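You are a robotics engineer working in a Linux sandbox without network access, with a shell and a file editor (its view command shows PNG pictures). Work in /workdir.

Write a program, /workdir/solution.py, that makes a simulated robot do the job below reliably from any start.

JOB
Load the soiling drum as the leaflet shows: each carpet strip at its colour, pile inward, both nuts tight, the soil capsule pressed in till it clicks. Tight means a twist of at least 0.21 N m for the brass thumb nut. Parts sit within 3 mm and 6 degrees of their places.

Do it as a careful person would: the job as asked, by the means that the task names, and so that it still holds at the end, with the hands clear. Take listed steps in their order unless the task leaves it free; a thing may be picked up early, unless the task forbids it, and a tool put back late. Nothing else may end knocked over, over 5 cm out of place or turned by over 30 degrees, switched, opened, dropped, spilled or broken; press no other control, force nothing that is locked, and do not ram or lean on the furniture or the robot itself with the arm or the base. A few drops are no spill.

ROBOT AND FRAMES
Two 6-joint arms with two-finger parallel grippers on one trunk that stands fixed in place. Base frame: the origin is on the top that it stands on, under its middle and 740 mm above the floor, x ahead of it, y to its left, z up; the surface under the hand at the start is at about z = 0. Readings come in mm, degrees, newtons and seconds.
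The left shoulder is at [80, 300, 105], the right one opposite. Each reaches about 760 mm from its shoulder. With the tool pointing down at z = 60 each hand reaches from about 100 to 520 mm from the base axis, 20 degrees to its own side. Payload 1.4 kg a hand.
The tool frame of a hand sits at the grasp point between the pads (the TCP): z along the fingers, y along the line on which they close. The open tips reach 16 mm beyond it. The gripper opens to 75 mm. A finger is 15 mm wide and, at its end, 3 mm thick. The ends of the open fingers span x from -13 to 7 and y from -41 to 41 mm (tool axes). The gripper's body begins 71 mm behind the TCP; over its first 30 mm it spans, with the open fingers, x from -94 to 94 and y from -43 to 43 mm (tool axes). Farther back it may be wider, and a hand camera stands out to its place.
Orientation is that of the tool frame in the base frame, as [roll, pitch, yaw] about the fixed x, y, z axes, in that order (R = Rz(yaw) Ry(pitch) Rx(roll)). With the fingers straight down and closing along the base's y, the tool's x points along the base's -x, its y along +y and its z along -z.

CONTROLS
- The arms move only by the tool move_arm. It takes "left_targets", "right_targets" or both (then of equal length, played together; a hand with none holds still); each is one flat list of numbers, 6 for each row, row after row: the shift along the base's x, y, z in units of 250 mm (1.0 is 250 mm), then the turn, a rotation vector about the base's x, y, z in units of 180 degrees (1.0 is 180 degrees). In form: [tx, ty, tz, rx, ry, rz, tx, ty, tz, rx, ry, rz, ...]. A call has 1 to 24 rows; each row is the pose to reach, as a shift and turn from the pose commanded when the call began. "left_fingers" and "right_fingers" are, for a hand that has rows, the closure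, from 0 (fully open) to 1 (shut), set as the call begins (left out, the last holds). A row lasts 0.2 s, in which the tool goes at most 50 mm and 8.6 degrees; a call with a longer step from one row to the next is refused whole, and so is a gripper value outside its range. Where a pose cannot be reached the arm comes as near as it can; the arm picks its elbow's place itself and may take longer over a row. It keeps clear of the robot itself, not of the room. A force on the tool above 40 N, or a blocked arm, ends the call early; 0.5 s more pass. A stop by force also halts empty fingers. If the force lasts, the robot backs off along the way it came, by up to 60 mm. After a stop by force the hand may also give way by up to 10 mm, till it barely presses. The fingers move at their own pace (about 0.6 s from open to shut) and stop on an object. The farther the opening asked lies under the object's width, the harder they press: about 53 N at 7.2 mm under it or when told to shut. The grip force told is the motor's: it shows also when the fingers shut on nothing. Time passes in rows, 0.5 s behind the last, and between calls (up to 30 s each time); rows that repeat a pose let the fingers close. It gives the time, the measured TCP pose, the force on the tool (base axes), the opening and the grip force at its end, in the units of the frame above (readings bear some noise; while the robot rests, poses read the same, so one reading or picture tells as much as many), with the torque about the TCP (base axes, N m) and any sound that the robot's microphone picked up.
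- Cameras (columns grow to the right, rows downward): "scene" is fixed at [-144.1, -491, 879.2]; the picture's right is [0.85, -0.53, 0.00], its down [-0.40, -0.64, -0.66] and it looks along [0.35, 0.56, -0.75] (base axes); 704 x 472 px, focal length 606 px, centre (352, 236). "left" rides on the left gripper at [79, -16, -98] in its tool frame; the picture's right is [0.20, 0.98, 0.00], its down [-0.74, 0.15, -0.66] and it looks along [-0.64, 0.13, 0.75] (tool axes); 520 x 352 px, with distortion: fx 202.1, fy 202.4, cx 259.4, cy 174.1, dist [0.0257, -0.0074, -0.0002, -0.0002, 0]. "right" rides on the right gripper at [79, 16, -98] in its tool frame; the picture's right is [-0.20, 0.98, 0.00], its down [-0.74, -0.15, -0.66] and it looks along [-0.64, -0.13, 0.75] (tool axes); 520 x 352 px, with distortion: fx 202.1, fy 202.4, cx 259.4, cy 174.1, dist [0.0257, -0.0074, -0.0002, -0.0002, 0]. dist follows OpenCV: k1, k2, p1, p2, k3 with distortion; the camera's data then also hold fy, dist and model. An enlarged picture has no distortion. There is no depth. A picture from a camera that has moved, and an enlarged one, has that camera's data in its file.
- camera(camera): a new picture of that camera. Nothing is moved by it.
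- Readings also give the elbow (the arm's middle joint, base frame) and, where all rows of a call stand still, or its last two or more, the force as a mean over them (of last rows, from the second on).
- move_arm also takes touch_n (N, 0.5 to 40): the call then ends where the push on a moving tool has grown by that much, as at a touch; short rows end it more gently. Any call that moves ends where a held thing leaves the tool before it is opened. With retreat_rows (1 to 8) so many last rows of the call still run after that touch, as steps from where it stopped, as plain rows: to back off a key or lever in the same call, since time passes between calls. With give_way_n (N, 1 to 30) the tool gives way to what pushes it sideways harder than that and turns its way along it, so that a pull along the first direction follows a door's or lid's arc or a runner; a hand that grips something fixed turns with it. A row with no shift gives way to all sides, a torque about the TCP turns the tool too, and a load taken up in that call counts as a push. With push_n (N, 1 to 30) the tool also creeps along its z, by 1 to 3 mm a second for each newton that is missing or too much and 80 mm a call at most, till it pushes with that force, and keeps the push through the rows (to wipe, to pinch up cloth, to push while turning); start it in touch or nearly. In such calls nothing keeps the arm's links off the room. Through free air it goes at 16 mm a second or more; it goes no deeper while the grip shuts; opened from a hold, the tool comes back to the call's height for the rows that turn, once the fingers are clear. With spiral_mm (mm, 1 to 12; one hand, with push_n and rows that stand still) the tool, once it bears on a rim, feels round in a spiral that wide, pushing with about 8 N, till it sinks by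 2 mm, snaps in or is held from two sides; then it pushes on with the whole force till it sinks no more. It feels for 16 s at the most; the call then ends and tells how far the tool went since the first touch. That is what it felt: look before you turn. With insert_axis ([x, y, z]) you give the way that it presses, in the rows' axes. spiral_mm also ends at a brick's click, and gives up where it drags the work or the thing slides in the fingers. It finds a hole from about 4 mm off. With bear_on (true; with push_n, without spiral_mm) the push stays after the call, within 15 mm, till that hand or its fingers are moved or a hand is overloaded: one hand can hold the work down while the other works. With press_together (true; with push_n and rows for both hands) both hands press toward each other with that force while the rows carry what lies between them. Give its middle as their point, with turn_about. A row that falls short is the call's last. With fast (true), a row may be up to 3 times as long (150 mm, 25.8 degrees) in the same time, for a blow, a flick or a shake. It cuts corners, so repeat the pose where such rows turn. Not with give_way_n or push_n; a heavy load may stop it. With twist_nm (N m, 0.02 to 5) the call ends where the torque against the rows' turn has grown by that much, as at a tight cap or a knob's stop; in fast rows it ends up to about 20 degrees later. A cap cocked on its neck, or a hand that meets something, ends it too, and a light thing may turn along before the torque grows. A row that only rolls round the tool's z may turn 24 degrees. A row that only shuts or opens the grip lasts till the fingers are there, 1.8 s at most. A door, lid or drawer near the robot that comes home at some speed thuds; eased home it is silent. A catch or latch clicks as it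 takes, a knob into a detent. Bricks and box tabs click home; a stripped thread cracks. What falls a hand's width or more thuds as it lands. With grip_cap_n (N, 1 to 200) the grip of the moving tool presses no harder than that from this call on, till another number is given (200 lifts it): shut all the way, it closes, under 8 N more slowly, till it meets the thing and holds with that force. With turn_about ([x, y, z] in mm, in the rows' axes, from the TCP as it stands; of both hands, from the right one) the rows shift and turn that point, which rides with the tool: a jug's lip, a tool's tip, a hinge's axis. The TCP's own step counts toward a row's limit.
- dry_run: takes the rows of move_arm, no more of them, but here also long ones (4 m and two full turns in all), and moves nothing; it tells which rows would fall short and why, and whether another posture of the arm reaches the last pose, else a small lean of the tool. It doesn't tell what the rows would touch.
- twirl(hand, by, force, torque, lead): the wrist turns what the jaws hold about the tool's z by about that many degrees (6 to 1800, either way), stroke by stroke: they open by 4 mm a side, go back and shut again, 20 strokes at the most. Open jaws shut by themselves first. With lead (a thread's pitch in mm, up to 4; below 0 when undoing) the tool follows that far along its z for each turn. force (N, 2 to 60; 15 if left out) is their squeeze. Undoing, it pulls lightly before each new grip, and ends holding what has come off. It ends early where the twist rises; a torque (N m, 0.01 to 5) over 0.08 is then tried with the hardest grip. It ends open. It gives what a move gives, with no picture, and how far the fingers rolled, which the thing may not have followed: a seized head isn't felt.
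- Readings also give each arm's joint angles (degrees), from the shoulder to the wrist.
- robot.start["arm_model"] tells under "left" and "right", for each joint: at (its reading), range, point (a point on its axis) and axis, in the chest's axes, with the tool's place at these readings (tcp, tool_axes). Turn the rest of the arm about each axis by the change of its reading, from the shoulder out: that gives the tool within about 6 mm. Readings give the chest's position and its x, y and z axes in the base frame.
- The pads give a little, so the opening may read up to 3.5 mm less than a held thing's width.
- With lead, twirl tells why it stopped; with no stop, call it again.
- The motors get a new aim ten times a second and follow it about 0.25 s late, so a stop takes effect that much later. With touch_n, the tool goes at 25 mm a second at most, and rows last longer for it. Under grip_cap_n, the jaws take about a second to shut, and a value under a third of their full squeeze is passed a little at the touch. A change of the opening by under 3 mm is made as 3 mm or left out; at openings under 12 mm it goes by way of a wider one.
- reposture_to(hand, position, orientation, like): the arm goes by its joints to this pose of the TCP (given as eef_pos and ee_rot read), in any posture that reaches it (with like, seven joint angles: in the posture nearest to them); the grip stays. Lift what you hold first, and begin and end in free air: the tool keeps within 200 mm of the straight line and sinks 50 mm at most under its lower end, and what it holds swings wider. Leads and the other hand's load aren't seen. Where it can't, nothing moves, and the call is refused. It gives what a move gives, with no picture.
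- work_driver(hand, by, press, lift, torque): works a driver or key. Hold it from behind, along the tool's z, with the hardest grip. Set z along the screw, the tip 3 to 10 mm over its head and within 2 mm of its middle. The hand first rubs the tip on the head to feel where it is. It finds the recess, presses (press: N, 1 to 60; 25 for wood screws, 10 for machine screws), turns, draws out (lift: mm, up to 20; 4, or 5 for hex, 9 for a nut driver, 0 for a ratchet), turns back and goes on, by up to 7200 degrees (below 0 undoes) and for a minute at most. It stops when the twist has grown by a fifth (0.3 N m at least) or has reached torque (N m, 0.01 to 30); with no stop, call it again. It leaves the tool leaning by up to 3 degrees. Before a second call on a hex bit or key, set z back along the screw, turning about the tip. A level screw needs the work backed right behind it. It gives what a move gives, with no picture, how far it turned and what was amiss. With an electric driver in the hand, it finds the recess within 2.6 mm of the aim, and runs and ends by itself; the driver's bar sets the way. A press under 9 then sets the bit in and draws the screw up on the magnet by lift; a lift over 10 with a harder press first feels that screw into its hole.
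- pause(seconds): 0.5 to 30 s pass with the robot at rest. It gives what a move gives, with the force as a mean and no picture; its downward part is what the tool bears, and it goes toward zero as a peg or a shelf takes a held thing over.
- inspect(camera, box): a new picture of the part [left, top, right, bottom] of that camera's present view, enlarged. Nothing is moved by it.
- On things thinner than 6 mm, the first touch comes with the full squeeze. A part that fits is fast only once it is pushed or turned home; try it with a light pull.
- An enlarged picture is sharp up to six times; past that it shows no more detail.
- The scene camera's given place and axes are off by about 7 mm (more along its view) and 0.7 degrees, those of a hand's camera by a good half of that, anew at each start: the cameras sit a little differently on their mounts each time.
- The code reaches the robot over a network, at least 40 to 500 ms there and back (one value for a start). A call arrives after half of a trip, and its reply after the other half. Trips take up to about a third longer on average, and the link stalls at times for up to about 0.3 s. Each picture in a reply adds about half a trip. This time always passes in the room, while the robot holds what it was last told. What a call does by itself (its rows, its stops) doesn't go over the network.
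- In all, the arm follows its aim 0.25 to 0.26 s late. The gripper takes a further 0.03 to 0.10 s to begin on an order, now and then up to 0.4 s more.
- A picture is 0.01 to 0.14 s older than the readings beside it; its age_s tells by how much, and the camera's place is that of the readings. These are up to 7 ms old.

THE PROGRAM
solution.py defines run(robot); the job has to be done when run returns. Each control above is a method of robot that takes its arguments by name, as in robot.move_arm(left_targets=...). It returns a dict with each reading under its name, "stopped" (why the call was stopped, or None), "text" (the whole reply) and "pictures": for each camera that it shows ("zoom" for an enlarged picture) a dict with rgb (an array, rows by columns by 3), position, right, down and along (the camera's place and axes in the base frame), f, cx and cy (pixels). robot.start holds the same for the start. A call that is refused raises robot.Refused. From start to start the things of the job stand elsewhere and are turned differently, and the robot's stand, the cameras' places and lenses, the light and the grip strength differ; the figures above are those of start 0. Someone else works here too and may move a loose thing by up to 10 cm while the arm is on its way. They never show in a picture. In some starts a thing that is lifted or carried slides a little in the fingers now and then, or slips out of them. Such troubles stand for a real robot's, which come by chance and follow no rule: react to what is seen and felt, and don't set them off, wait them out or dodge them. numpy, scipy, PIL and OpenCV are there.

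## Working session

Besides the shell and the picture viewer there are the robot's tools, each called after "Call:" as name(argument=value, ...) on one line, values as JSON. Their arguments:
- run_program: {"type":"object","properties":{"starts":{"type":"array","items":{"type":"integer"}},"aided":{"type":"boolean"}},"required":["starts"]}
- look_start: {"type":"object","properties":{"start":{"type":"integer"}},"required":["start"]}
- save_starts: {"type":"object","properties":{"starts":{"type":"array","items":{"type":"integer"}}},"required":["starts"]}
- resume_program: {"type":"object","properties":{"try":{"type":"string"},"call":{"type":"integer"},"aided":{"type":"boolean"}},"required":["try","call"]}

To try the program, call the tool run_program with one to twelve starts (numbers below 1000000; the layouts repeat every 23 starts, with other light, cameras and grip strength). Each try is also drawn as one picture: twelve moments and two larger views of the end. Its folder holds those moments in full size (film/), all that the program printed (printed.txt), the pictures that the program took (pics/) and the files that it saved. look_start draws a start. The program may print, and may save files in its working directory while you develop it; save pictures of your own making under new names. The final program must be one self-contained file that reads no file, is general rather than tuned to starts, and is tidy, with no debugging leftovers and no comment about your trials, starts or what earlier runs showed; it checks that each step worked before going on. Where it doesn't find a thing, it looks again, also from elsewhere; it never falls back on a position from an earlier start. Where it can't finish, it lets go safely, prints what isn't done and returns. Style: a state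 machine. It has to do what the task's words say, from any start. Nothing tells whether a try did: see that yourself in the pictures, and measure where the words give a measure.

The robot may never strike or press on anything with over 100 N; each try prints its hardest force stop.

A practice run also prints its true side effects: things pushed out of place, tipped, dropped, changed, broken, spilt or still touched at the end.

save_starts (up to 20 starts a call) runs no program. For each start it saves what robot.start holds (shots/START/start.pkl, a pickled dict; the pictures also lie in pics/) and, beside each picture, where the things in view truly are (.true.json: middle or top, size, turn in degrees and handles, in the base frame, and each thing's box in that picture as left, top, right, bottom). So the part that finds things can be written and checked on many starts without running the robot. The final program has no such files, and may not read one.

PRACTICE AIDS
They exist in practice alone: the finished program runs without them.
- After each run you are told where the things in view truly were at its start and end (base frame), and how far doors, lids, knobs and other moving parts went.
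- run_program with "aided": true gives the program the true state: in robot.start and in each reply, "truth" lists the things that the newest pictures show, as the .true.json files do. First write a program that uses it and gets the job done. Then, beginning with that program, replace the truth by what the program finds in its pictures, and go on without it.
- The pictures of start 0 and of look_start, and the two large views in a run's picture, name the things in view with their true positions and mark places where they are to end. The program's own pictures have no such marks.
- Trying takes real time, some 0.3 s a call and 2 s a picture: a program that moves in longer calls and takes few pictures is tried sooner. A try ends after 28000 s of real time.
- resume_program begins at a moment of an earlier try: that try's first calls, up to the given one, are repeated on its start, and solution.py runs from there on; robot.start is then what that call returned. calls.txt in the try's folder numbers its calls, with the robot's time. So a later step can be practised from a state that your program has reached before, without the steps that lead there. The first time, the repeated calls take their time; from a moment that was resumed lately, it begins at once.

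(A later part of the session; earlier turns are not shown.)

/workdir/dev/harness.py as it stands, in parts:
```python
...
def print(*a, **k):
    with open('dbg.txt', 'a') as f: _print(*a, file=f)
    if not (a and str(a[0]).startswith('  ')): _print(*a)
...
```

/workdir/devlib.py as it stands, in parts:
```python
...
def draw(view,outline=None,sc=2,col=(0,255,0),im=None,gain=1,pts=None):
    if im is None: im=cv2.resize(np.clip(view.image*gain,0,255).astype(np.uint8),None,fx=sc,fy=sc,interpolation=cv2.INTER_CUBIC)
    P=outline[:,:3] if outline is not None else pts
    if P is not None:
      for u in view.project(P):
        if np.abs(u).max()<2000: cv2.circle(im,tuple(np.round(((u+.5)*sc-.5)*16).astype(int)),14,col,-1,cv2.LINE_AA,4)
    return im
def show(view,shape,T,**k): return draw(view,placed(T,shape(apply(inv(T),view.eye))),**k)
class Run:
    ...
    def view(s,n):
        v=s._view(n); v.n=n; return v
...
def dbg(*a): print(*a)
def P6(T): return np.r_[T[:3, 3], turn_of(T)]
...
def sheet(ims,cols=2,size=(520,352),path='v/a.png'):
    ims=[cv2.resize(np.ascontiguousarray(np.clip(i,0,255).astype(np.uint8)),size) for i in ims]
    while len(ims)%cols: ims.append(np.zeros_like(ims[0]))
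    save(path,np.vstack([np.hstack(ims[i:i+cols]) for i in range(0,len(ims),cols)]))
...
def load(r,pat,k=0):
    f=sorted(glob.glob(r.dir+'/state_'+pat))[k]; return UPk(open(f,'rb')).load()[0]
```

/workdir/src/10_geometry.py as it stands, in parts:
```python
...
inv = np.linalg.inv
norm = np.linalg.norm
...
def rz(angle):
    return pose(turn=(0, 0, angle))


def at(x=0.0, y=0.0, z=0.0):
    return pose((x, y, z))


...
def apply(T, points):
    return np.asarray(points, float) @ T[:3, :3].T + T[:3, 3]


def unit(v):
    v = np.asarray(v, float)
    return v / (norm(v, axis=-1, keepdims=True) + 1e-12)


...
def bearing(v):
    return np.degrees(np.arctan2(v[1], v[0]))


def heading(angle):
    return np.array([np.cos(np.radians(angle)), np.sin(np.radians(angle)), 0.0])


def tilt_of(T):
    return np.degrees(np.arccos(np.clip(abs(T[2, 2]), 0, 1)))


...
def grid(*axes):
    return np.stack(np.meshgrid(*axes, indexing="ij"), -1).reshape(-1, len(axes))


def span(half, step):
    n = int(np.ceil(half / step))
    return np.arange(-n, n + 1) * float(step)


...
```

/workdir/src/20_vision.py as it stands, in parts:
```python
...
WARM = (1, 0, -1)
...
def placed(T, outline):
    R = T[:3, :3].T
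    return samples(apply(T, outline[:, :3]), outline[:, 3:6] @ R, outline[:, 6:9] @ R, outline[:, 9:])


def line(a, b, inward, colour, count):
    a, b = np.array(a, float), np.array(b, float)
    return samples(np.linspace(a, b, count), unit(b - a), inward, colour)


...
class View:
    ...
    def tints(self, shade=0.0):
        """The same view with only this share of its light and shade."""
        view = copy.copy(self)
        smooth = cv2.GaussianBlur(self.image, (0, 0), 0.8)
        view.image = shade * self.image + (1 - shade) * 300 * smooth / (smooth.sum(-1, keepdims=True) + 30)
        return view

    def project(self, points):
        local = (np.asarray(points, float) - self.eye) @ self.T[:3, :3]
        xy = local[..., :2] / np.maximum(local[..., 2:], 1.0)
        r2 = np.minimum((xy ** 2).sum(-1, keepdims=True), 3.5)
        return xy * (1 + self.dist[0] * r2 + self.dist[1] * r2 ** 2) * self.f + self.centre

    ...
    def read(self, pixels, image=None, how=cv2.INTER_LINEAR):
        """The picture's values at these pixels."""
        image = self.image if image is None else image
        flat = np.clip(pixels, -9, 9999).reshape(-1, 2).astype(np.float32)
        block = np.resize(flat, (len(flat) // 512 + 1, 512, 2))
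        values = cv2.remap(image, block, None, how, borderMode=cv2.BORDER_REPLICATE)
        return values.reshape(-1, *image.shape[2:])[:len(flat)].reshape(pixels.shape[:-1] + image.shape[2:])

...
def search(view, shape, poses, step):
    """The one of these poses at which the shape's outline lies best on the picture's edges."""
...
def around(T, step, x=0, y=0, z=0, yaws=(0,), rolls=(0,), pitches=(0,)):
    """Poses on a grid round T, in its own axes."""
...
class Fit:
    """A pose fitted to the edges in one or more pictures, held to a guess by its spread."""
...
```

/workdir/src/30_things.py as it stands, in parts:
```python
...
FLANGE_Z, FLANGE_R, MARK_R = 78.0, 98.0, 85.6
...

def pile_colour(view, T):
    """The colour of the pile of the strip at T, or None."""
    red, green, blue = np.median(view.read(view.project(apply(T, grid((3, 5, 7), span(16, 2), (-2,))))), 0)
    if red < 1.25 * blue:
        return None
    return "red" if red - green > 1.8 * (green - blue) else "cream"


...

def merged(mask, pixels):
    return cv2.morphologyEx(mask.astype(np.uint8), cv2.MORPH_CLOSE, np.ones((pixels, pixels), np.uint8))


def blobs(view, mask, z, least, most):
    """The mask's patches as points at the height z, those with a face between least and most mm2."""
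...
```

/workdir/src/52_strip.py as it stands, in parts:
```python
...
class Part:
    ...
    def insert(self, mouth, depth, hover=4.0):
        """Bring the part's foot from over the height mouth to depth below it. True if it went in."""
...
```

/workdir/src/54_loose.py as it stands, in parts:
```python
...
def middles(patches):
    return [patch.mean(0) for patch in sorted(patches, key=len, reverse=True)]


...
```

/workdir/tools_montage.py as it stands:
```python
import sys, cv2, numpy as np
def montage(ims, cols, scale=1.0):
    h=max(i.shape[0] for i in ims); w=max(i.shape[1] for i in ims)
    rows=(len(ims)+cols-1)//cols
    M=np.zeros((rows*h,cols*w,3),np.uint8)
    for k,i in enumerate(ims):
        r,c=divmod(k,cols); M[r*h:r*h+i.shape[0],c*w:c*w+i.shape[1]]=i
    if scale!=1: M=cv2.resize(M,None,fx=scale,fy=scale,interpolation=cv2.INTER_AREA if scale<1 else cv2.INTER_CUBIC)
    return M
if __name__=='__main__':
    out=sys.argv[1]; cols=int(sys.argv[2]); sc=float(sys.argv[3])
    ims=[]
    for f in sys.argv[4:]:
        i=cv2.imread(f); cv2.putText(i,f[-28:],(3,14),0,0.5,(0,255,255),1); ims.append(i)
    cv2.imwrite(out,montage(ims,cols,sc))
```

View /workdir/v/a.png

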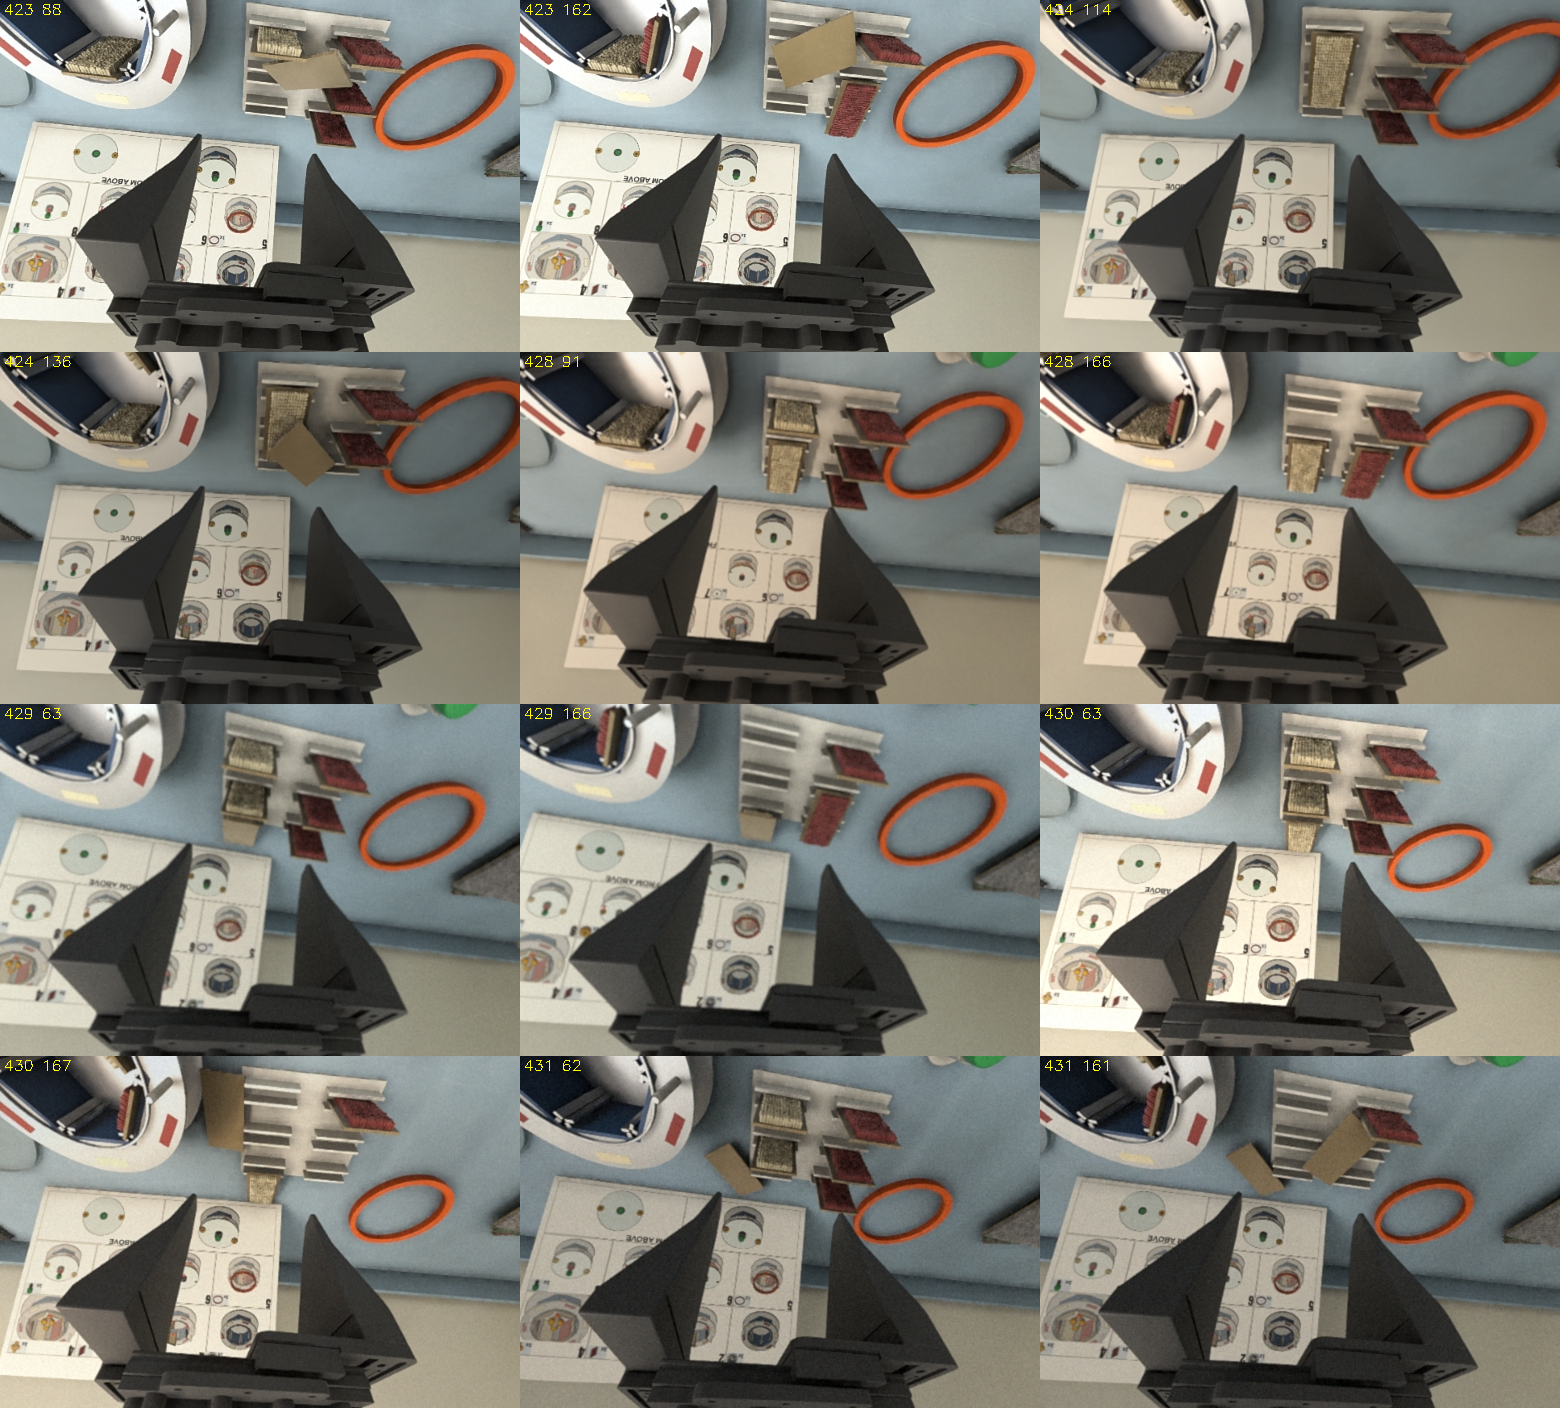

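```bash
cd /workdir && cp -r src src_048 && cat src/20_vision.py && sed -n 1,110p src/10_geometry.py | grep -A2 "^def \|^class " | grep -v "^--" | cut -c1-130 | grep "^def\|^class\|\"\"\""; sed -n '60,75p' devlib.py
```

```text
# ---------------------------------------------------------------- pictures and outlines
# An outline is an array of edge samples in a thing's own frame. Each row holds a point, the
# edge's direction, a direction to its inner side, and the colour that grows toward that side.

ANY = (0, 0, 0)
RED = (1, -1, 0)
YELLOW = (0.5, 0.5, -1)
WARM = (1, 0, -1)
TAN = (0.15, 0, -0.85)
GREEN = (-1, 1, 0)
BLUE = (-0.8, -0.2, 0.4)
DARK = (-0.33, -0.33, -0.33)
PALE = (0.33, 0.33, 0.33)
GLARE = 245


def samples(points, along, inward, colour):
    return np.hstack(np.broadcast_arrays(*[np.atleast_2d(np.asarray(a, float))
                                           for a in (points, along, inward, colour)]))


def placed(T, outline):
    R = T[:3, :3].T
    return samples(apply(T, outline[:, :3]), outline[:, 3:6] @ R, outline[:, 6:9] @ R, outline[:, 9:])


def line(a, b, inward, colour, count):
    a, b = np.array(a, float), np.array(b, float)
    return samples(np.linspace(a, b, count), unit(b - a), inward, colour)


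def spokes(count):
    return np.array([heading(a) for a in (np.arange(count) + 0.5) * 360 / count])


def circle(radius, z, colour, count, hollow=False):
    out = spokes(count)
    return samples(out * radius + UP * z, np.cross(UP, out), out if hollow else -out, colour)


def cylinder(eye, radius, bottom, top, colour, count, hollow=False, sides=0):
    """The silhouette of an upright cylinder, or of a bore, from an eye above it."""
    out = spokes(count)
    facing = (out @ eye > radius) != hollow
    rim = circle(radius, top, colour, count, hollow)
    rim[facing, 2] = bottom
    parts = [rim]
    if sides and norm(eye[:2]) > 2 * radius:
        for way in (-1, 1):
            n = heading(bearing(eye) + way * np.degrees(np.arccos(radius / norm(eye[:2]))))
            parts.append(line(n * radius + UP * (bottom + 2), n * radius + UP * (top - 2), -n, colour, sides))
    return np.vstack(parts)


def ball(eye, middle, radius, colour, count):
    ray = unit(eye - middle)
    a = unit(np.cross(ray, (0.1, 1, 0)))
    out = spokes(count)[:, :2] @ np.array([a, np.cross(ray, a)])
    sine = radius / norm(eye - middle)
    return samples(middle + radius * (out * np.sqrt(1 - sine ** 2) + ray * sine), np.cross(ray, out), -out, colour)


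class View:
    """A picture with the pose of its camera."""

    def __init__(self, picture, T=None):
        self.image = picture["rgb"].astype(np.float32)
        self.size = np.array(self.image.shape[1::-1])
        self.f = np.array([picture["f"], picture.get("fy", picture["f"])])
        self.centre = np.array([picture["cx"], picture["cy"]]) - 0.5
        self.dist = np.array(picture.get("dist", np.zeros(5)), float)
        if T is None:
            axes = np.array([picture["right"], picture["down"], picture["along"]]).T
            T = pose(picture["position"], turn_of(axes))
        self.T = T

    @property
    def eye(self):
        return self.T[:3, 3]

    def tints(self, shade=0.0):
        """The same view with only this share of its light and shade."""
        view = copy.copy(self)
        smooth = cv2.GaussianBlur(self.image, (0, 0), 0.8)
        view.image = shade * self.image + (1 - shade) * 300 * smooth / (smooth.sum(-1, keepdims=True) + 30)
        return view

    def project(self, points):
        local = (np.asarray(points, float) - self.eye) @ self.T[:3, :3]
        xy = local[..., :2] / np.maximum(local[..., 2:], 1.0)
        r2 = np.minimum((xy ** 2).sum(-1, keepdims=True), 3.5)
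        return xy * (1 + self.dist[0] * r2 + self.dist[1] * r2 ** 2) * self.f + self.centre

    def rays(self, pixels):
        xy = (np.atleast_2d(pixels) - self.centre) / self.f
        r2 = (xy ** 2).sum(-1, keepdims=True)
        xy = xy / (1 + self.dist[0] * r2 + self.dist[1] * r2 ** 2)
        return np.c_[xy, np.ones(len(xy))] @ self.T[:3, :3].T

    def on_level(self, pixels, z):
        """Where the rays through these pixels meet the height z."""
        rays = self.rays(pixels)
        return self.eye + rays * ((z - self.eye[2]) / np.minimum(rays[:, 2], -1e-3))[:, None]

    def scale(self, point):
        """Pixels to the millimetre at this point."""
        return self.f[0] / max((np.asarray(point) - self.eye) @ self.T[:3, 2], 1.0)

    def inside(self, pixels, margin=3):
        return ((pixels >= margin) & (pixels <= self.size - 1 - margin)).all(-1)

    def read(self, pixels, image=None, how=cv2.INTER_LINEAR):
        """The picture's values at these pixels."""
        image = self.image if image is None else image
        flat = np.clip(pixels, -9, 9999).reshape(-1, 2).astype(np.float32)
        block = np.resize(flat, (len(flat) // 512 + 1, 512, 2))
        values = cv2.remap(image, block, None, how, borderMode=cv2.BORDER_REPLICATE)
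        return values.reshape(-1, *image.shape[2:])[:len(flat)].reshape(pixels.shape[:-1] + image.shape[2:])

    def normals(self, outline):
        """Pixels and inward picture normals of an outline in world axes."""
        pixels = self.project(outline[:, :3])
        along = unit(self.project(outline[:, :3] + 0.1 * outline[:, 3:6]) - pixels)
        normal = along[:, ::-1] * (1, -1)
        inward = self.project(outline[:, :3] + 0.1 * outline[:, 6:9]) - pixels
        return pixels, normal * np.where((normal * inward).sum(1) < 0, -1, 1)[:, None]

    def edges(self, outline, reach, contrast):
        """The best edge within reach pixels of each sample: seen, found, its pixel, its normal."""
        pixels, normal = self.normals(outline)
        steps = span(reach + 1.5, 0.5)
        across = pixels[:, None] + normal[:, None] * steps[None, :, None]
        along = (normal[:, ::-1] * (1, -1))[:, None]
        profile = np.mean([self.read(across + along * k, how=cv2.INTER_CUBIC) for k in (-1.5, -0.5, 0.5, 1.5)], 0)
        rise = strength(profile[:, 4:] - profile[:, :-4], outline[:, None, 9:])
        steps = steps[2:-2]
        peak = (rise[:, 1:-1] >= rise[:, :-2]) & (rise[:, 1:-1] >= rise[:, 2:]) & (rise[:, 1:-1] > contrast)
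        merit = np.where(peak, np.sqrt(np.abs(rise[:, 1:-1])) / (1 + (steps[1:-1] / reach) ** 2), 0)
        best = merit.argmax(1) + 1
        before, top, after = (rise[np.arange(len(best)), best + k] for k in (-1, 0, 1))
        offset = steps[best] + 0.25 * (before - after) / np.minimum(before - 2 * top + after, -1e-6)
        seen = self.inside(pixels) & (profile.min((1, 2)) < GLARE)
        return seen, seen & peak.any(1), pixels + normal * offset[:, None], normal


def strength(change, colour):
    return np.where(colour.any(-1), (change * colour).sum(-1), norm(change, axis=-1) * 0.6)


def search(view, shape, poses, step):
    """The one of these poses at which the shape's outline lies best on the picture's edges."""
    poses = np.array(poses)
    middle = poses[len(poses) // 2]
    outline = shape(apply(inv(middle), view.eye))
    blur = max(0.8, 0.5 * step * view.scale(middle[:3, 3]))
    smooth = cv2.GaussianBlur(view.image, (0, 0), blur)
    slope_x = cv2.Sobel(smooth, cv2.CV_32F, 1, 0, scale=blur * 2.5 / 8)
    slope_y = cv2.Sobel(smooth, cv2.CV_32F, 0, 1, scale=blur * 2.5 / 8)
    scores = []
    for batch in np.array_split(poses, len(poses) // 500 + 1):
        def pixels_of(points):
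            return view.project(points @ batch[:, :3, :3].transpose(0, 2, 1) + batch[:, None, :3, 3])
        pixels = pixels_of(outline[:, :3])
        normal = unit(pixels_of(outline[:, :3] + outline[:, 3:6]) - pixels)[..., ::-1] * (1, -1)
        inward = pixels_of(outline[:, :3] + 0.1 * outline[:, 6:9]) - pixels
        normal *= np.sign((normal * inward).sum(-1, keepdims=True))
        change = view.read(pixels, slope_x) * normal[..., :1] + view.read(pixels, slope_y) * normal[..., 1:]
        scores.append((np.tanh(strength(change, outline[:, 9:]) / 30) * view.inside(pixels)).mean(1))
    return poses[np.concatenate(scores).argmax()]


def around(T, step, x=0, y=0, z=0, yaws=(0,), rolls=(0,), pitches=(0,)):
    """Poses on a grid round T, in its own axes."""
    steps = grid(span(x, step), span(y, step), span(z, step), rolls, pitches, yaws)
    poses = np.tile(np.eye(4), (len(steps), 1, 1))
    poses[:, :3, :3] = Rotation.from_euler("xyz", steps[:, 3:], degrees=True).as_matrix()
    poses[:, :3, 3] = steps[:, :3]
    return T @ poses


class Fit:
    """A pose fitted to the edges in one or more pictures, held to a guess by its spread."""

    def __init__(self, sights, guess, spread, reaches=(2.0, 1.0, 0.5), start=None, contrast=8):
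        self.T = guess if start is None else start
        firmness = 1 / np.array(spread, float) ** 2
        for reach in reaches:
            matches = [self._match(view, shape, reach, contrast) for view, shape in sights]
            for _ in range(4):
                rows, errors, widths = (np.concatenate(a) for a in zip(*[self._errors(*m[1:]) for m in matches]))
                weights = 1 / (1 + (errors / widths) ** 2) ** 2
                off = inv(guess) @ self.T
                information = (rows.T * weights) @ rows + np.diag(firmness)
                pull = (rows.T * weights) @ errors + firmness * np.r_[off[:3, 3], turn_of(off)]
                step = -np.linalg.solve(information, pull)
                self.T = self.T @ pose(step[:3], step[3:])
        self.hits = int((np.abs(errors) < 1.5 * widths).sum())
        self.share = self.hits / max(sum(m[0] for m in matches), 1)

    def _match(self, view, shape, reach, contrast):
        outline = shape(apply(inv(self.T), view.eye))
        reach = max(1.5, reach * view.scale(apply(self.T, outline[:, :3].mean(0))))
        seen, found, pixels, normals = view.edges(placed(self.T, outline), reach, contrast)
        return seen.sum(), view, outline[found, :3], pixels[found], normals[found], 0.2 + reach / 4

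    def _errors(self, view, points, pixels, normals, width):
        def error(shift):
            return ((view.project(apply(self.T, points + shift)) - pixels) * normals).sum(1)
        errors = error(0)
        slope = np.stack([(error(0.01 * axis) - errors) / 0.01 for axis in np.eye(3)], 1)
        return np.c_[slope, np.radians(np.cross(points, slope))], errors, np.full(len(errors), width)
class Trouble(Exception):
    """A step did not work as planned."""
class OutOfReach(Trouble):
    """An arm cannot get to a pose."""
def pose(shift=(0, 0, 0), turn=(0, 0, 0)):
    """The pose with this origin and this rotation vector."""
def ry(angle):
def rz(angle):
def at(x=0.0, y=0.0, z=0.0):
def turn_of(R):
def gap(A, B):
    """Shift and turn, in world axes, that take pose A to pose B."""
def nudged(T, step):
    """T shifted, and turned about its own origin, in world axes."""
def apply(T, points):
def unit(v):
def wrap(angle, period=360.0):
def bearing(v):
def heading(angle):
def tilt_of(T):
def upright(T):
    """T with its z axis set straight up."""
def grid(*axes):
def span(half, step):
class UPk(pickle.Unpickler):
    def persistent_load(s,i): return None if i=='robot' else globals()[i[2:]]
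def load(r,pat,k=0):
    f=sorted(glob.glob(r.dir+'/state_'+pat))[k]; return UPk(open(f,'rb')).load()[0]
```

```bash
cd /workdir && cat > v/mask.py <<'E'
from devlib import *
import re
ims=[]
for s in (423,424,428,429,430,431):
    r=Run('050_start%d'%s)
    L=[l for l in open(r.dir+'/dbg.txt') if 'VIEW' in l]
    n=int(re.search(r'\[(\d+)',L[5])[1]); v=r.view(n)
    hsv = cv2.cvtColor(cv2.GaussianBlur(v.image, (0, 0), 1.2), cv2.COLOR_RGB2HSV)
    sm=cv2.GaussianBlur(v.image,(0,0),1.2)
    warm=(sm[...,0]-sm[...,2])/(sm[...,0]+sm[...,2]+20)
    crop=(slice(0,176),slice(160,420))
    ims+= [v.image[crop], cv2.applyColorMap(np.clip((warm[crop]+0.1)*500,0,255).astype(np.uint8),cv2.COLORMAP_TURBO)[...,::-1]]
    for t in r.log[::-1]:
        if t[0]=='call' and t[1]==n:
            for o in t[4]['truth']:
                if 'strip' in o['name'] and o['tilt']>10:
                    u=v.project(np.array(o['centre'])-np.array([0,0,0])).astype(int); print(s,o['name'][:5],o['centre'],u,warm[u[1],u[0]].round(2),hsv[u[1],u[0]])
    j=load(r,'*dropped*',0); print(P6(j.bench.drum),P6(j.bench.rack),j.bench.left.foot,j.bench.right.foot)
sheet(ims,4,(390,264))
E
rm -f v/a.png; python3 -c "exec(open('v/mask.py').read())"
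```

```text
423 cream [331.0, 308.0, 33.0] [318  56] 0.21 [ 40.69   0.36 164.37]
423 red c [400.0, 375.0, 33.0] [348 114] -0.04 [180.26   0.08 129.84]
[294.58  81.69   0.     0.     0.     0.2 ] [ 361.26  346.39   -2.43   -0.     -0.   -179.93] [ 76.6  270.65   0.  ] [  75.16 -330.2     0.  ]
424 cream [353.0, 286.0, 33.0] [290  82] 0.22 [ 36.82   0.4  100.01]
424 red c [381.0, 313.0, 42.0] [305 109] 0.23 [ 36.71   0.41 101.85]
[301.62  96.77   0.     0.     0.     4.03] [ 348.92  366.51    1.04   -0.     -0.   -176.06] [ 69.16 269.86   0.  ] [  85.64 -326.88    0.  ]
428 cream [398.0, 285.0, 33.0] [256 119] 0.19 [ 38.29   0.33 183.58]
428 red c [399.0, 375.0, 33.0] [316 127] 0.33 [  6.84   0.55 107.83]
[291.67 119.06   0.     0.     0.     0.81] [ 353.18  386.09   -2.97   -0.     -0.   -179.75] [ 46.31 304.97   0.  ] [  32.13 -288.55    0.  ]
429 red c [400.0, 374.0, 33.0] [324 108] 0.17 [20.25  0.33 95.08]
429 cream [433.0, 281.0, 24.0] [255 116] 0.12 [ 41.9    0.23 106.23]
[298.59  90.95   0.     0.     0.    -3.16] [377.61 350.73  -0.34   0.     0.   176.8 ] [ 82.93 298.38   0.  ] [  64.06 -304.48    0.  ]
430 red c [343.0, 230.0, 8.0] [238  58] 0.25 [ 34.22   0.43 123.65]
430 cream [449.0, 285.0, 20.0] [270 135] 0.17 [ 38.34   0.31 186.05]
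[296.42  90.84   0.     0.     0.     0.73] [ 360.45  356.41   -6.06   -0.     -0.   -179.55] [ 71.69 281.92   0.  ] [  45.91 -318.7     0.  ]
431 red c [361.0, 339.0, 33.0] [306  91] 0.22 [ 37.53   0.4  115.93]
431 cream [424.0, 231.0, 8.0] [224 113] 0.21 [ 36.34   0.37 119.11]
[295.44 104.18   0.     0.     0.    -1.76] [367.73 366.72  -2.15   0.     0.   178.35] [ 67.62 305.36   0.  ] [  54.21 -301.12    0.  ]
```

View /workdir/v/a.png

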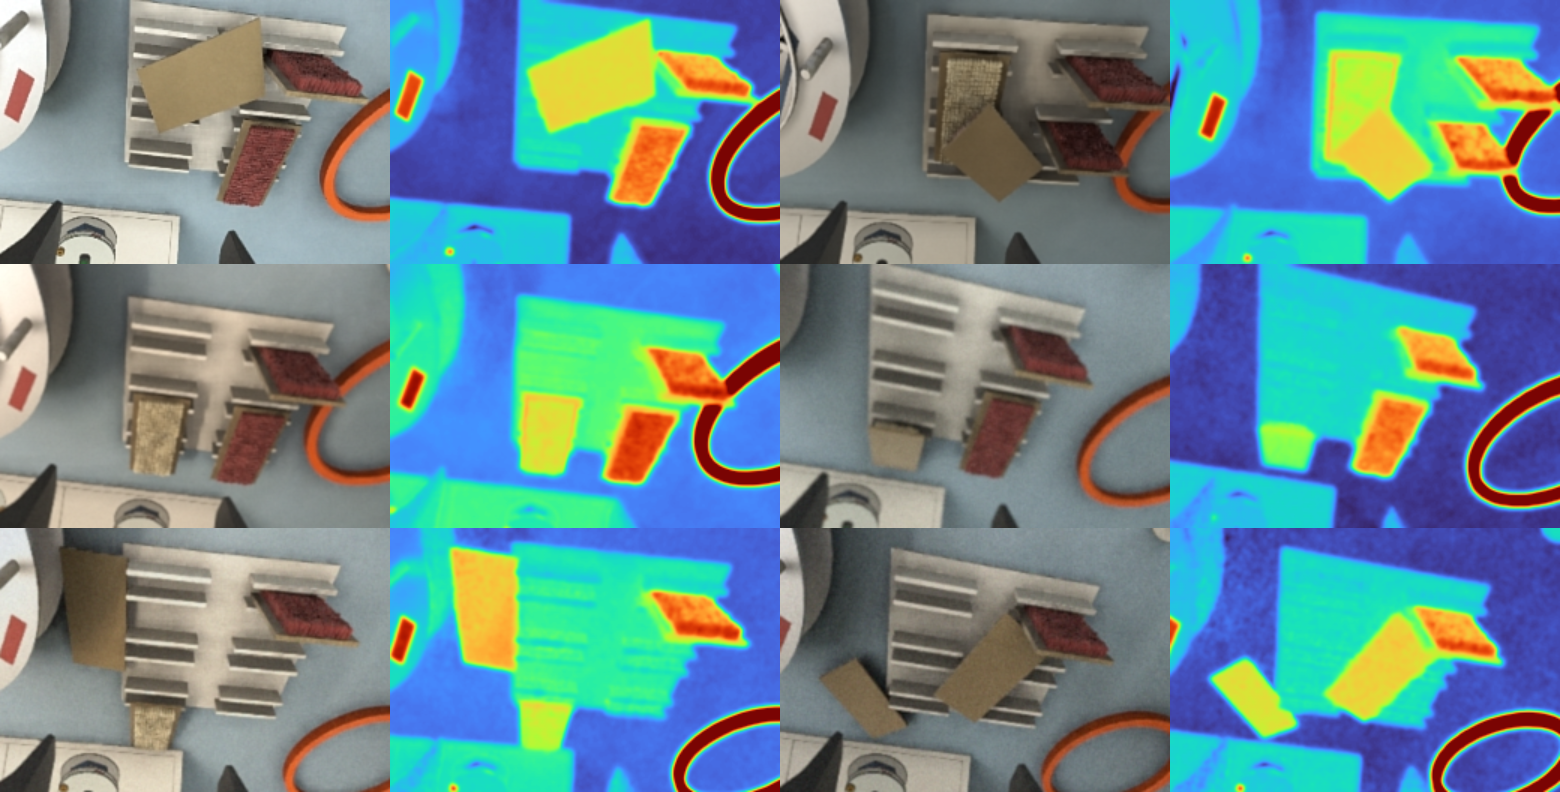

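```bash
cd /workdir && cat > /tmp/e1.py <<'E'
import sys; sys.path.insert(0,'dev'); from edit import *
sub('30_things.py','''def pile_colour(view, T):''','''def flat_strip_shape(eye):
    """The rim of a strip that lies on a face. The origin is the backing's middle, x runs along it."""
    parts = []
    for angle, out, half in ((0, 43, 21), (90, 25, 39), (180, 43, 21), (270, 25, 39)):
        z = -1.5 if eye @ heading(angle) > out else 1.5
        parts.append(placed(rz(angle), line((out, -half, z), (out, half, z), (-1, 0, 0), WARM, half // 3)))
    return np.vstack(parts)


def shows_pile(view, T):
    """Whether the flat strip at T shows its speckled pile rather than its smooth back."""
    patch = view.read(view.project(apply(T, grid(span(24, 2), span(10, 2), (5,)))), view.image.mean(-1))
    return np.abs(np.diff(patch)).mean() > 0.05 * patch.mean()


def pile_colour(view, T):''')
sub('30_things.py','''def merged(mask, pixels):''','''def warm_mask(view):
    """What is much warmer in tint than the top."""
    red, _, blue = cv2.GaussianBlur(view.image, (0, 0), 1.2).transpose(2, 0, 1)
    warmth = (red - blue) / (red + blue + 20)
    return warmth > np.percentile(warmth[:len(warmth) // 2], 15) + 0.21


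def merged(mask, pixels):''')
E
python3 /tmp/e1.py; cat > v/flat.py <<'E'
from devlib import *
import re,time
ims=[]
def spots(view,standing):
    mask=warm_mask(view).astype(np.uint8)
    for T in standing:
        cv2.fillConvexPoly(mask,cv2.convexHull(view.project(apply(T,grid((-5,13),(-28,28),(-70,3)))).astype(np.int32)),0)
    mask=cv2.morphologyEx(mask,cv2.MORPH_OPEN,np.ones((11,11),np.uint8))
    return middles(blobs(view,mask,20,700,7000))
def fit(view,guess,reach):
    view=view.tints(0.2)
    ray=unit(view.eye-guess[:3,3])
    poses=np.concatenate([around(at(*(ray*k/ray[2]))@guess,5,reach,reach,0,np.arange(-90,90,9),(0,),(-25,0,25)) for k in (-14,0,12)])
    c=search(view,flat_strip_shape,poses,5)
    f=search(view,flat_strip_shape,around(c,2.5,5,5,10,span(6,3),span(10,10),span(14,7)),2.5)
    return Fit([(view,flat_strip_shape)],f,(5,5,8,8,8,5),(4,2.5,1.5,1),contrast=5)
for s in (421,423,424,428,429,430,431):
    r=Run('050_start%d'%s)
    L=[l for l in open(r.dir+'/dbg.txt') if 'VIEW' in l]
    for i in range(0,len(L),4):
      j=load(r,'*dropped*',i//4); M=at(295,110)@inv(j.bench.drum)
      for k in (1,):
        n=int(re.search(r'\[(\d+)',L[i+k])[1]); v=r.view(n)
        tr=[t for t in r.log if t[0]=='call' and t[1]==n][0][4]['truth']
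        st=[inv(M)@at(*o['centre'][:2],91)@rz(180) for o in tr if 'strip' in o['name'] and o['tilt']<4 and o['centre'][1]>250]
        print(s,n,[(o['centre'],o['yaw'],o['tilt']) for o in tr if 'strip' in o['name'] and o['tilt']>4])
        im=draw(v,sc=2)
        for p in spots(v,st):
            if norm(p[:2]-j.bench.drum[:2,3])<FLANGE_R: continue
            t0=time.time(); f=fit(v,at(*p),25); T=M@f.T
            patch = v.read(v.project(apply(f.T, grid(span(24, 2), span(10, 2), (5,)))), v.image.mean(-1))
            print('    spot',apply(M,p).round(),'->',T[:3,3].round(),round(bearing(T[:3,0])),round(tilt_of(T)),f.hits,round(f.share,2),'speck',round(np.abs(np.diff(patch)).mean()/patch.mean(),3),round(time.time()-t0,1))
            show(v,flat_strip_shape,f.T,im=im,col=(0,255,0) if f.share>0.6 else (255,0,0))
        ims.append(im[:352,320:840])
sheet(ims[1:],4,(390,264))
E
rm -f v/a.png; python3 -c "exec(open('v/flat.py').read())"
```

```text
421 90 [([339.0, 286.0, 61.0], -90.0, 33)]
    spot [311. 536.  20.] -> [330. 555.  36.] 4 39 5 0.12 speck 0.143 0.7
    spot [348. 287.  20.] -> [331. 276.  15.] -1 14 26 0.65 speck 0.173 0.7
423 88 [([335.0, 320.0, 58.0], -134.0, 55)]
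    spot [332. 540.  20.] -> [357. 553.  44.] 45 18 13 0.34 speck 0.145 0.7
    spot [327. 400.  20.] -> [324. 425.  -1.] 81 25 20 0.5 speck 0.166 0.7
    spot [344. 326.  20.] -> [316. 304.  25.] -90 9 21 0.54 speck 0.204 0.6
423 162 [([331.0, 308.0, 33.0], -154.0, 90), ([400.0, 375.0, 33.0], -90.0, 90)]
    spot [335. 313.  20.] -> [332. 308.  37.] -64 2 34 0.85 speck 0.011 0.7
    spot [330. 540.  20.] -> [359. 552.  42.] 43 17 11 0.29 speck 0.141 0.7
    spot [401. 379.  20.] -> [412. 381.  16.] -1 1 39 0.98 speck 0.08 0.7
    spot [326. 398.  20.] -> [322. 422.  -1.] 80 27 17 0.42 speck 0.179 0.7
424 114 [([353.0, 286.0, 33.0], -90.0, 90)]
    spot [358. 291.  20.] -> [354. 287.  29.] -1 9 36 0.9 speck 0.066 0.7
    spot [306. 484.  20.] -> [338. 466.  -1.] -88 42 22 0.55 speck 0.023 0.6
    spot [375. 574.  20.] -> [411. 584.   5.] 48 32 22 0.55 speck 0.044 0.7
    spot [442. 514.  20.] -> [446. 556.   2.] 62 33 22 0.55 speck 0.045 0.7
424 136 [([353.0, 286.0, 33.0], -90.0, 90), ([381.0, 313.0, 42.0], -42.0, 81)]
    spot [377. 305.  20.] -> [388. 316.  39.] 47 13 21 0.52 speck 0.008 0.7
    spot [307. 492.  20.] -> [329. 475.   4.] 87 41 22 0.55 speck 0.025 0.7
    spot [363. 573.  20.] -> [399. 584.  10.] 52 32 22 0.55 speck 0.053 0.7
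428 91 [([398.0, 285.0, 33.0], -90.0, 90)]
    spot [304. 515.  20.] -> [307. 484.  10.] 87 17 9 0.22 speck 0.029 0.7
    spot [397. 286.  20.] -> [403. 287.  24.] 0 5 35 0.88 speck 0.041 0.7
428 166 [([398.0, 285.0, 33.0], -90.0, 90), ([399.0, 375.0, 33.0], -90.0, 90)]
    spot [308. 516.  20.] -> [321. 530.  43.] -7 39 7 0.18 speck 0.132 0.7
    spot [400. 377.  20.] -> [411. 379.  16.] 0 0 39 0.98 speck 0.043 0.7
    spot [400. 286.  20.] -> [402. 284.  24.] 0 6 35 0.88 speck 0.045 0.6
429 63 [([433.0, 281.0, 24.0], -90.0, 62)]
    spot [333. 564.  20.] -> [343. 547.  -4.] 84 15 9 0.22 speck 0.028 0.7
429 166 [([400.0, 374.0, 33.0], -92.0, 90), ([433.0, 281.0, 24.0], -90.0, 62)]
    spot [402. 378.  20.] -> [412. 378.  18.] -2 1 37 0.92 speck 0.036 0.7
    spot [332. 559.  20.] -> [343. 540.  -6.] 84 17 8 0.2 speck 0.03 0.8
430 63 [([449.0, 285.0, 20.0], -90.0, 112)]
    spot [446. 283.  20.] -> [459. 287.  12.] 0 17 37 0.92 speck 0.046 0.7
430 167 [([343.0, 230.0, 8.0], -90.0, 90), ([449.0, 285.0, 20.0], -90.0, 112)]
    spot [335. 232.  20.] -> [344. 231.  10.] -1 7 35 0.88 speck 0.05 0.7
    spot [435. 282.  20.] -> [444. 287.  17.] 0 26 33 0.82 speck 0.049 0.6
    spot [434. 582.  20.] -> [456. 580.  32.] -89 38 17 0.42 speck 0.025 0.8
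431 62 [([424.0, 231.0, 8.0], -52.0, 90)]
    spot [415. 231.  20.] -> [425. 232.  12.] 37 7 37 0.92 speck 0.016 0.7
    spot [396. 509.  20.] -> [425. 492.   0.] 76 36 22 0.55 speck 0.027 0.7
431 161 [([361.0, 339.0, 33.0], -118.0, 90), ([424.0, 231.0, 8.0], -52.0, 90)]
    spot [366. 343.  20.] -> [362. 339.  36.] -28 0 31 0.78 speck 0.021 0.6
    spot [414. 230.  20.] -> [426. 230.  10.] 38 7 38 0.95 speck 0.016 0.7
    spot [328. 394.  20.] -> [341. 400.  25.] 59 41 19 0.48 speck 0.178 0.6
    spot [394. 504.  20.] -> [424. 486.   0.] 79 35 28 0.7 speck 0.034 0.7
```

View /workdir/v/a.png

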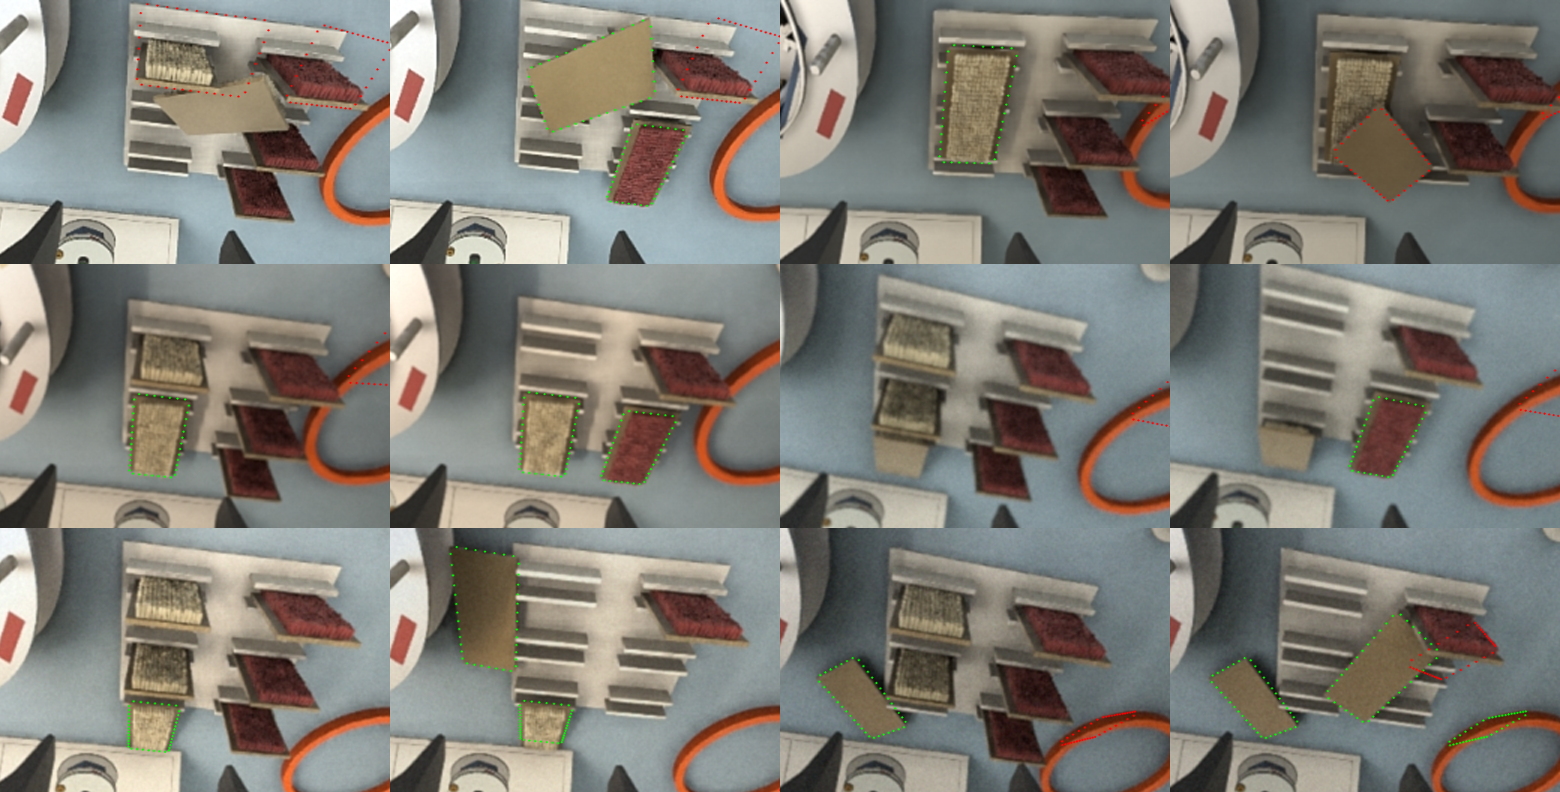

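```bash
cd /workdir && ls && diff -r src src_048 | head -80 && wc -l src/*.py
```

```text
build.py
cams5.pkl
dev
devlib.py
drumfit.py
final_038.py
kin.py
lib0.py
m1.py
m2.py
m3.py
m4.py
m5.py
pics
runs
shots
solution.py
src
src_027
src_036
src_048
start0
t1.py
t10.py
t11.py
t12.py
t13.py
t2.py
t3.py
t4.py
t5.py
t6.py
t7.py
t8.py
t9.py
tools_montage.py
v
vis0.py
diff -r src/30_things.py src_048/30_things.py
109,123d108
< def flat_strip_shape(eye):
<     """The rim of a strip that lies on a face. The origin is the backing's middle, x runs along it."""
<     parts = []
<     for angle, out, half in ((0, 43, 21), (90, 25, 39), (180, 43, 21), (270, 25, 39)):
<         z = -1.5 if eye @ heading(angle) > out else 1.5
<         parts.append(placed(rz(angle), line((out, -half, z), (out, half, z), (-1, 0, 0), WARM, half // 3)))
<     return np.vstack(parts)
< 
< 
< def shows_pile(view, T):
<     """Whether the flat strip at T shows its speckled pile rather than its smooth back."""
<     patch = view.read(view.project(apply(T, grid(span(24, 2), span(10, 2), (5,)))), view.image.mean(-1))
<     return np.abs(np.diff(patch)).mean() > 0.05 * patch.mean()
< 
< 
229,235d213
< 
< 
< def warm_mask(view):
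<     """What is much warmer in tint than the top."""
<     red, _, blue = cv2.GaussianBlur(view.image, (0, 0), 1.2).transpose(2, 0, 1)
<     warmth = (red - blue) / (red + blue + 20)
<     return warmth > np.percentile(warmth[:len(warmth) // 2], 15) + 0.21
  108 src/10_geometry.py
  211 src/20_vision.py
  292 src/30_things.py
  366 src/40_arm.py
  159 src/50_bench.py
  186 src/52_strip.py
  467 src/54_loose.py
  260 src/56_fasten.py
  113 src/60_job.py
 2162 total
```

```bash
cd /workdir && cat build.py && cp -r src src_050 && cp src_048/30_things.py src/30_things.py && python3 build.py final && python3 dev/lint.py solution.py; wc solution.py; cp solution.py final_051.py
```

```text
"""build.py [main file] [resume state]  -> solution.py (dev);  build.py final -> clean file"""
import sys,glob,re
src='\n\n'.join(open(f).read() for f in sorted(glob.glob('/workdir/src/[0-9]*.py')))
if sys.argv[1]=='final':
    src=''.join(l for l in src.splitlines(True) if not re.match(r'\s*(dbg|snap)\(',l))
    open(sys.argv[2] if len(sys.argv)>2 else '/workdir/solution.py','w').write(src)
else:
    res=None
    if len(sys.argv)>2:
        res=glob.glob('/workdir/'+sys.argv[2]); assert len(res)==1,res; res=res[0]; print(res)
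    open('/workdir/solution.py','w').write(src+'\n\nRESUME=%r\n'%res+open('/workdir/dev/harness.py').read()+'\n'+open('/workdir/dev/'+sys.argv[1]+'.py').read())
compile(open('/workdir/solution.py').read(),'s','exec')
unused local spots 1318 {'view'}
2109 lines
 2109 10876 88708 solution.py
```

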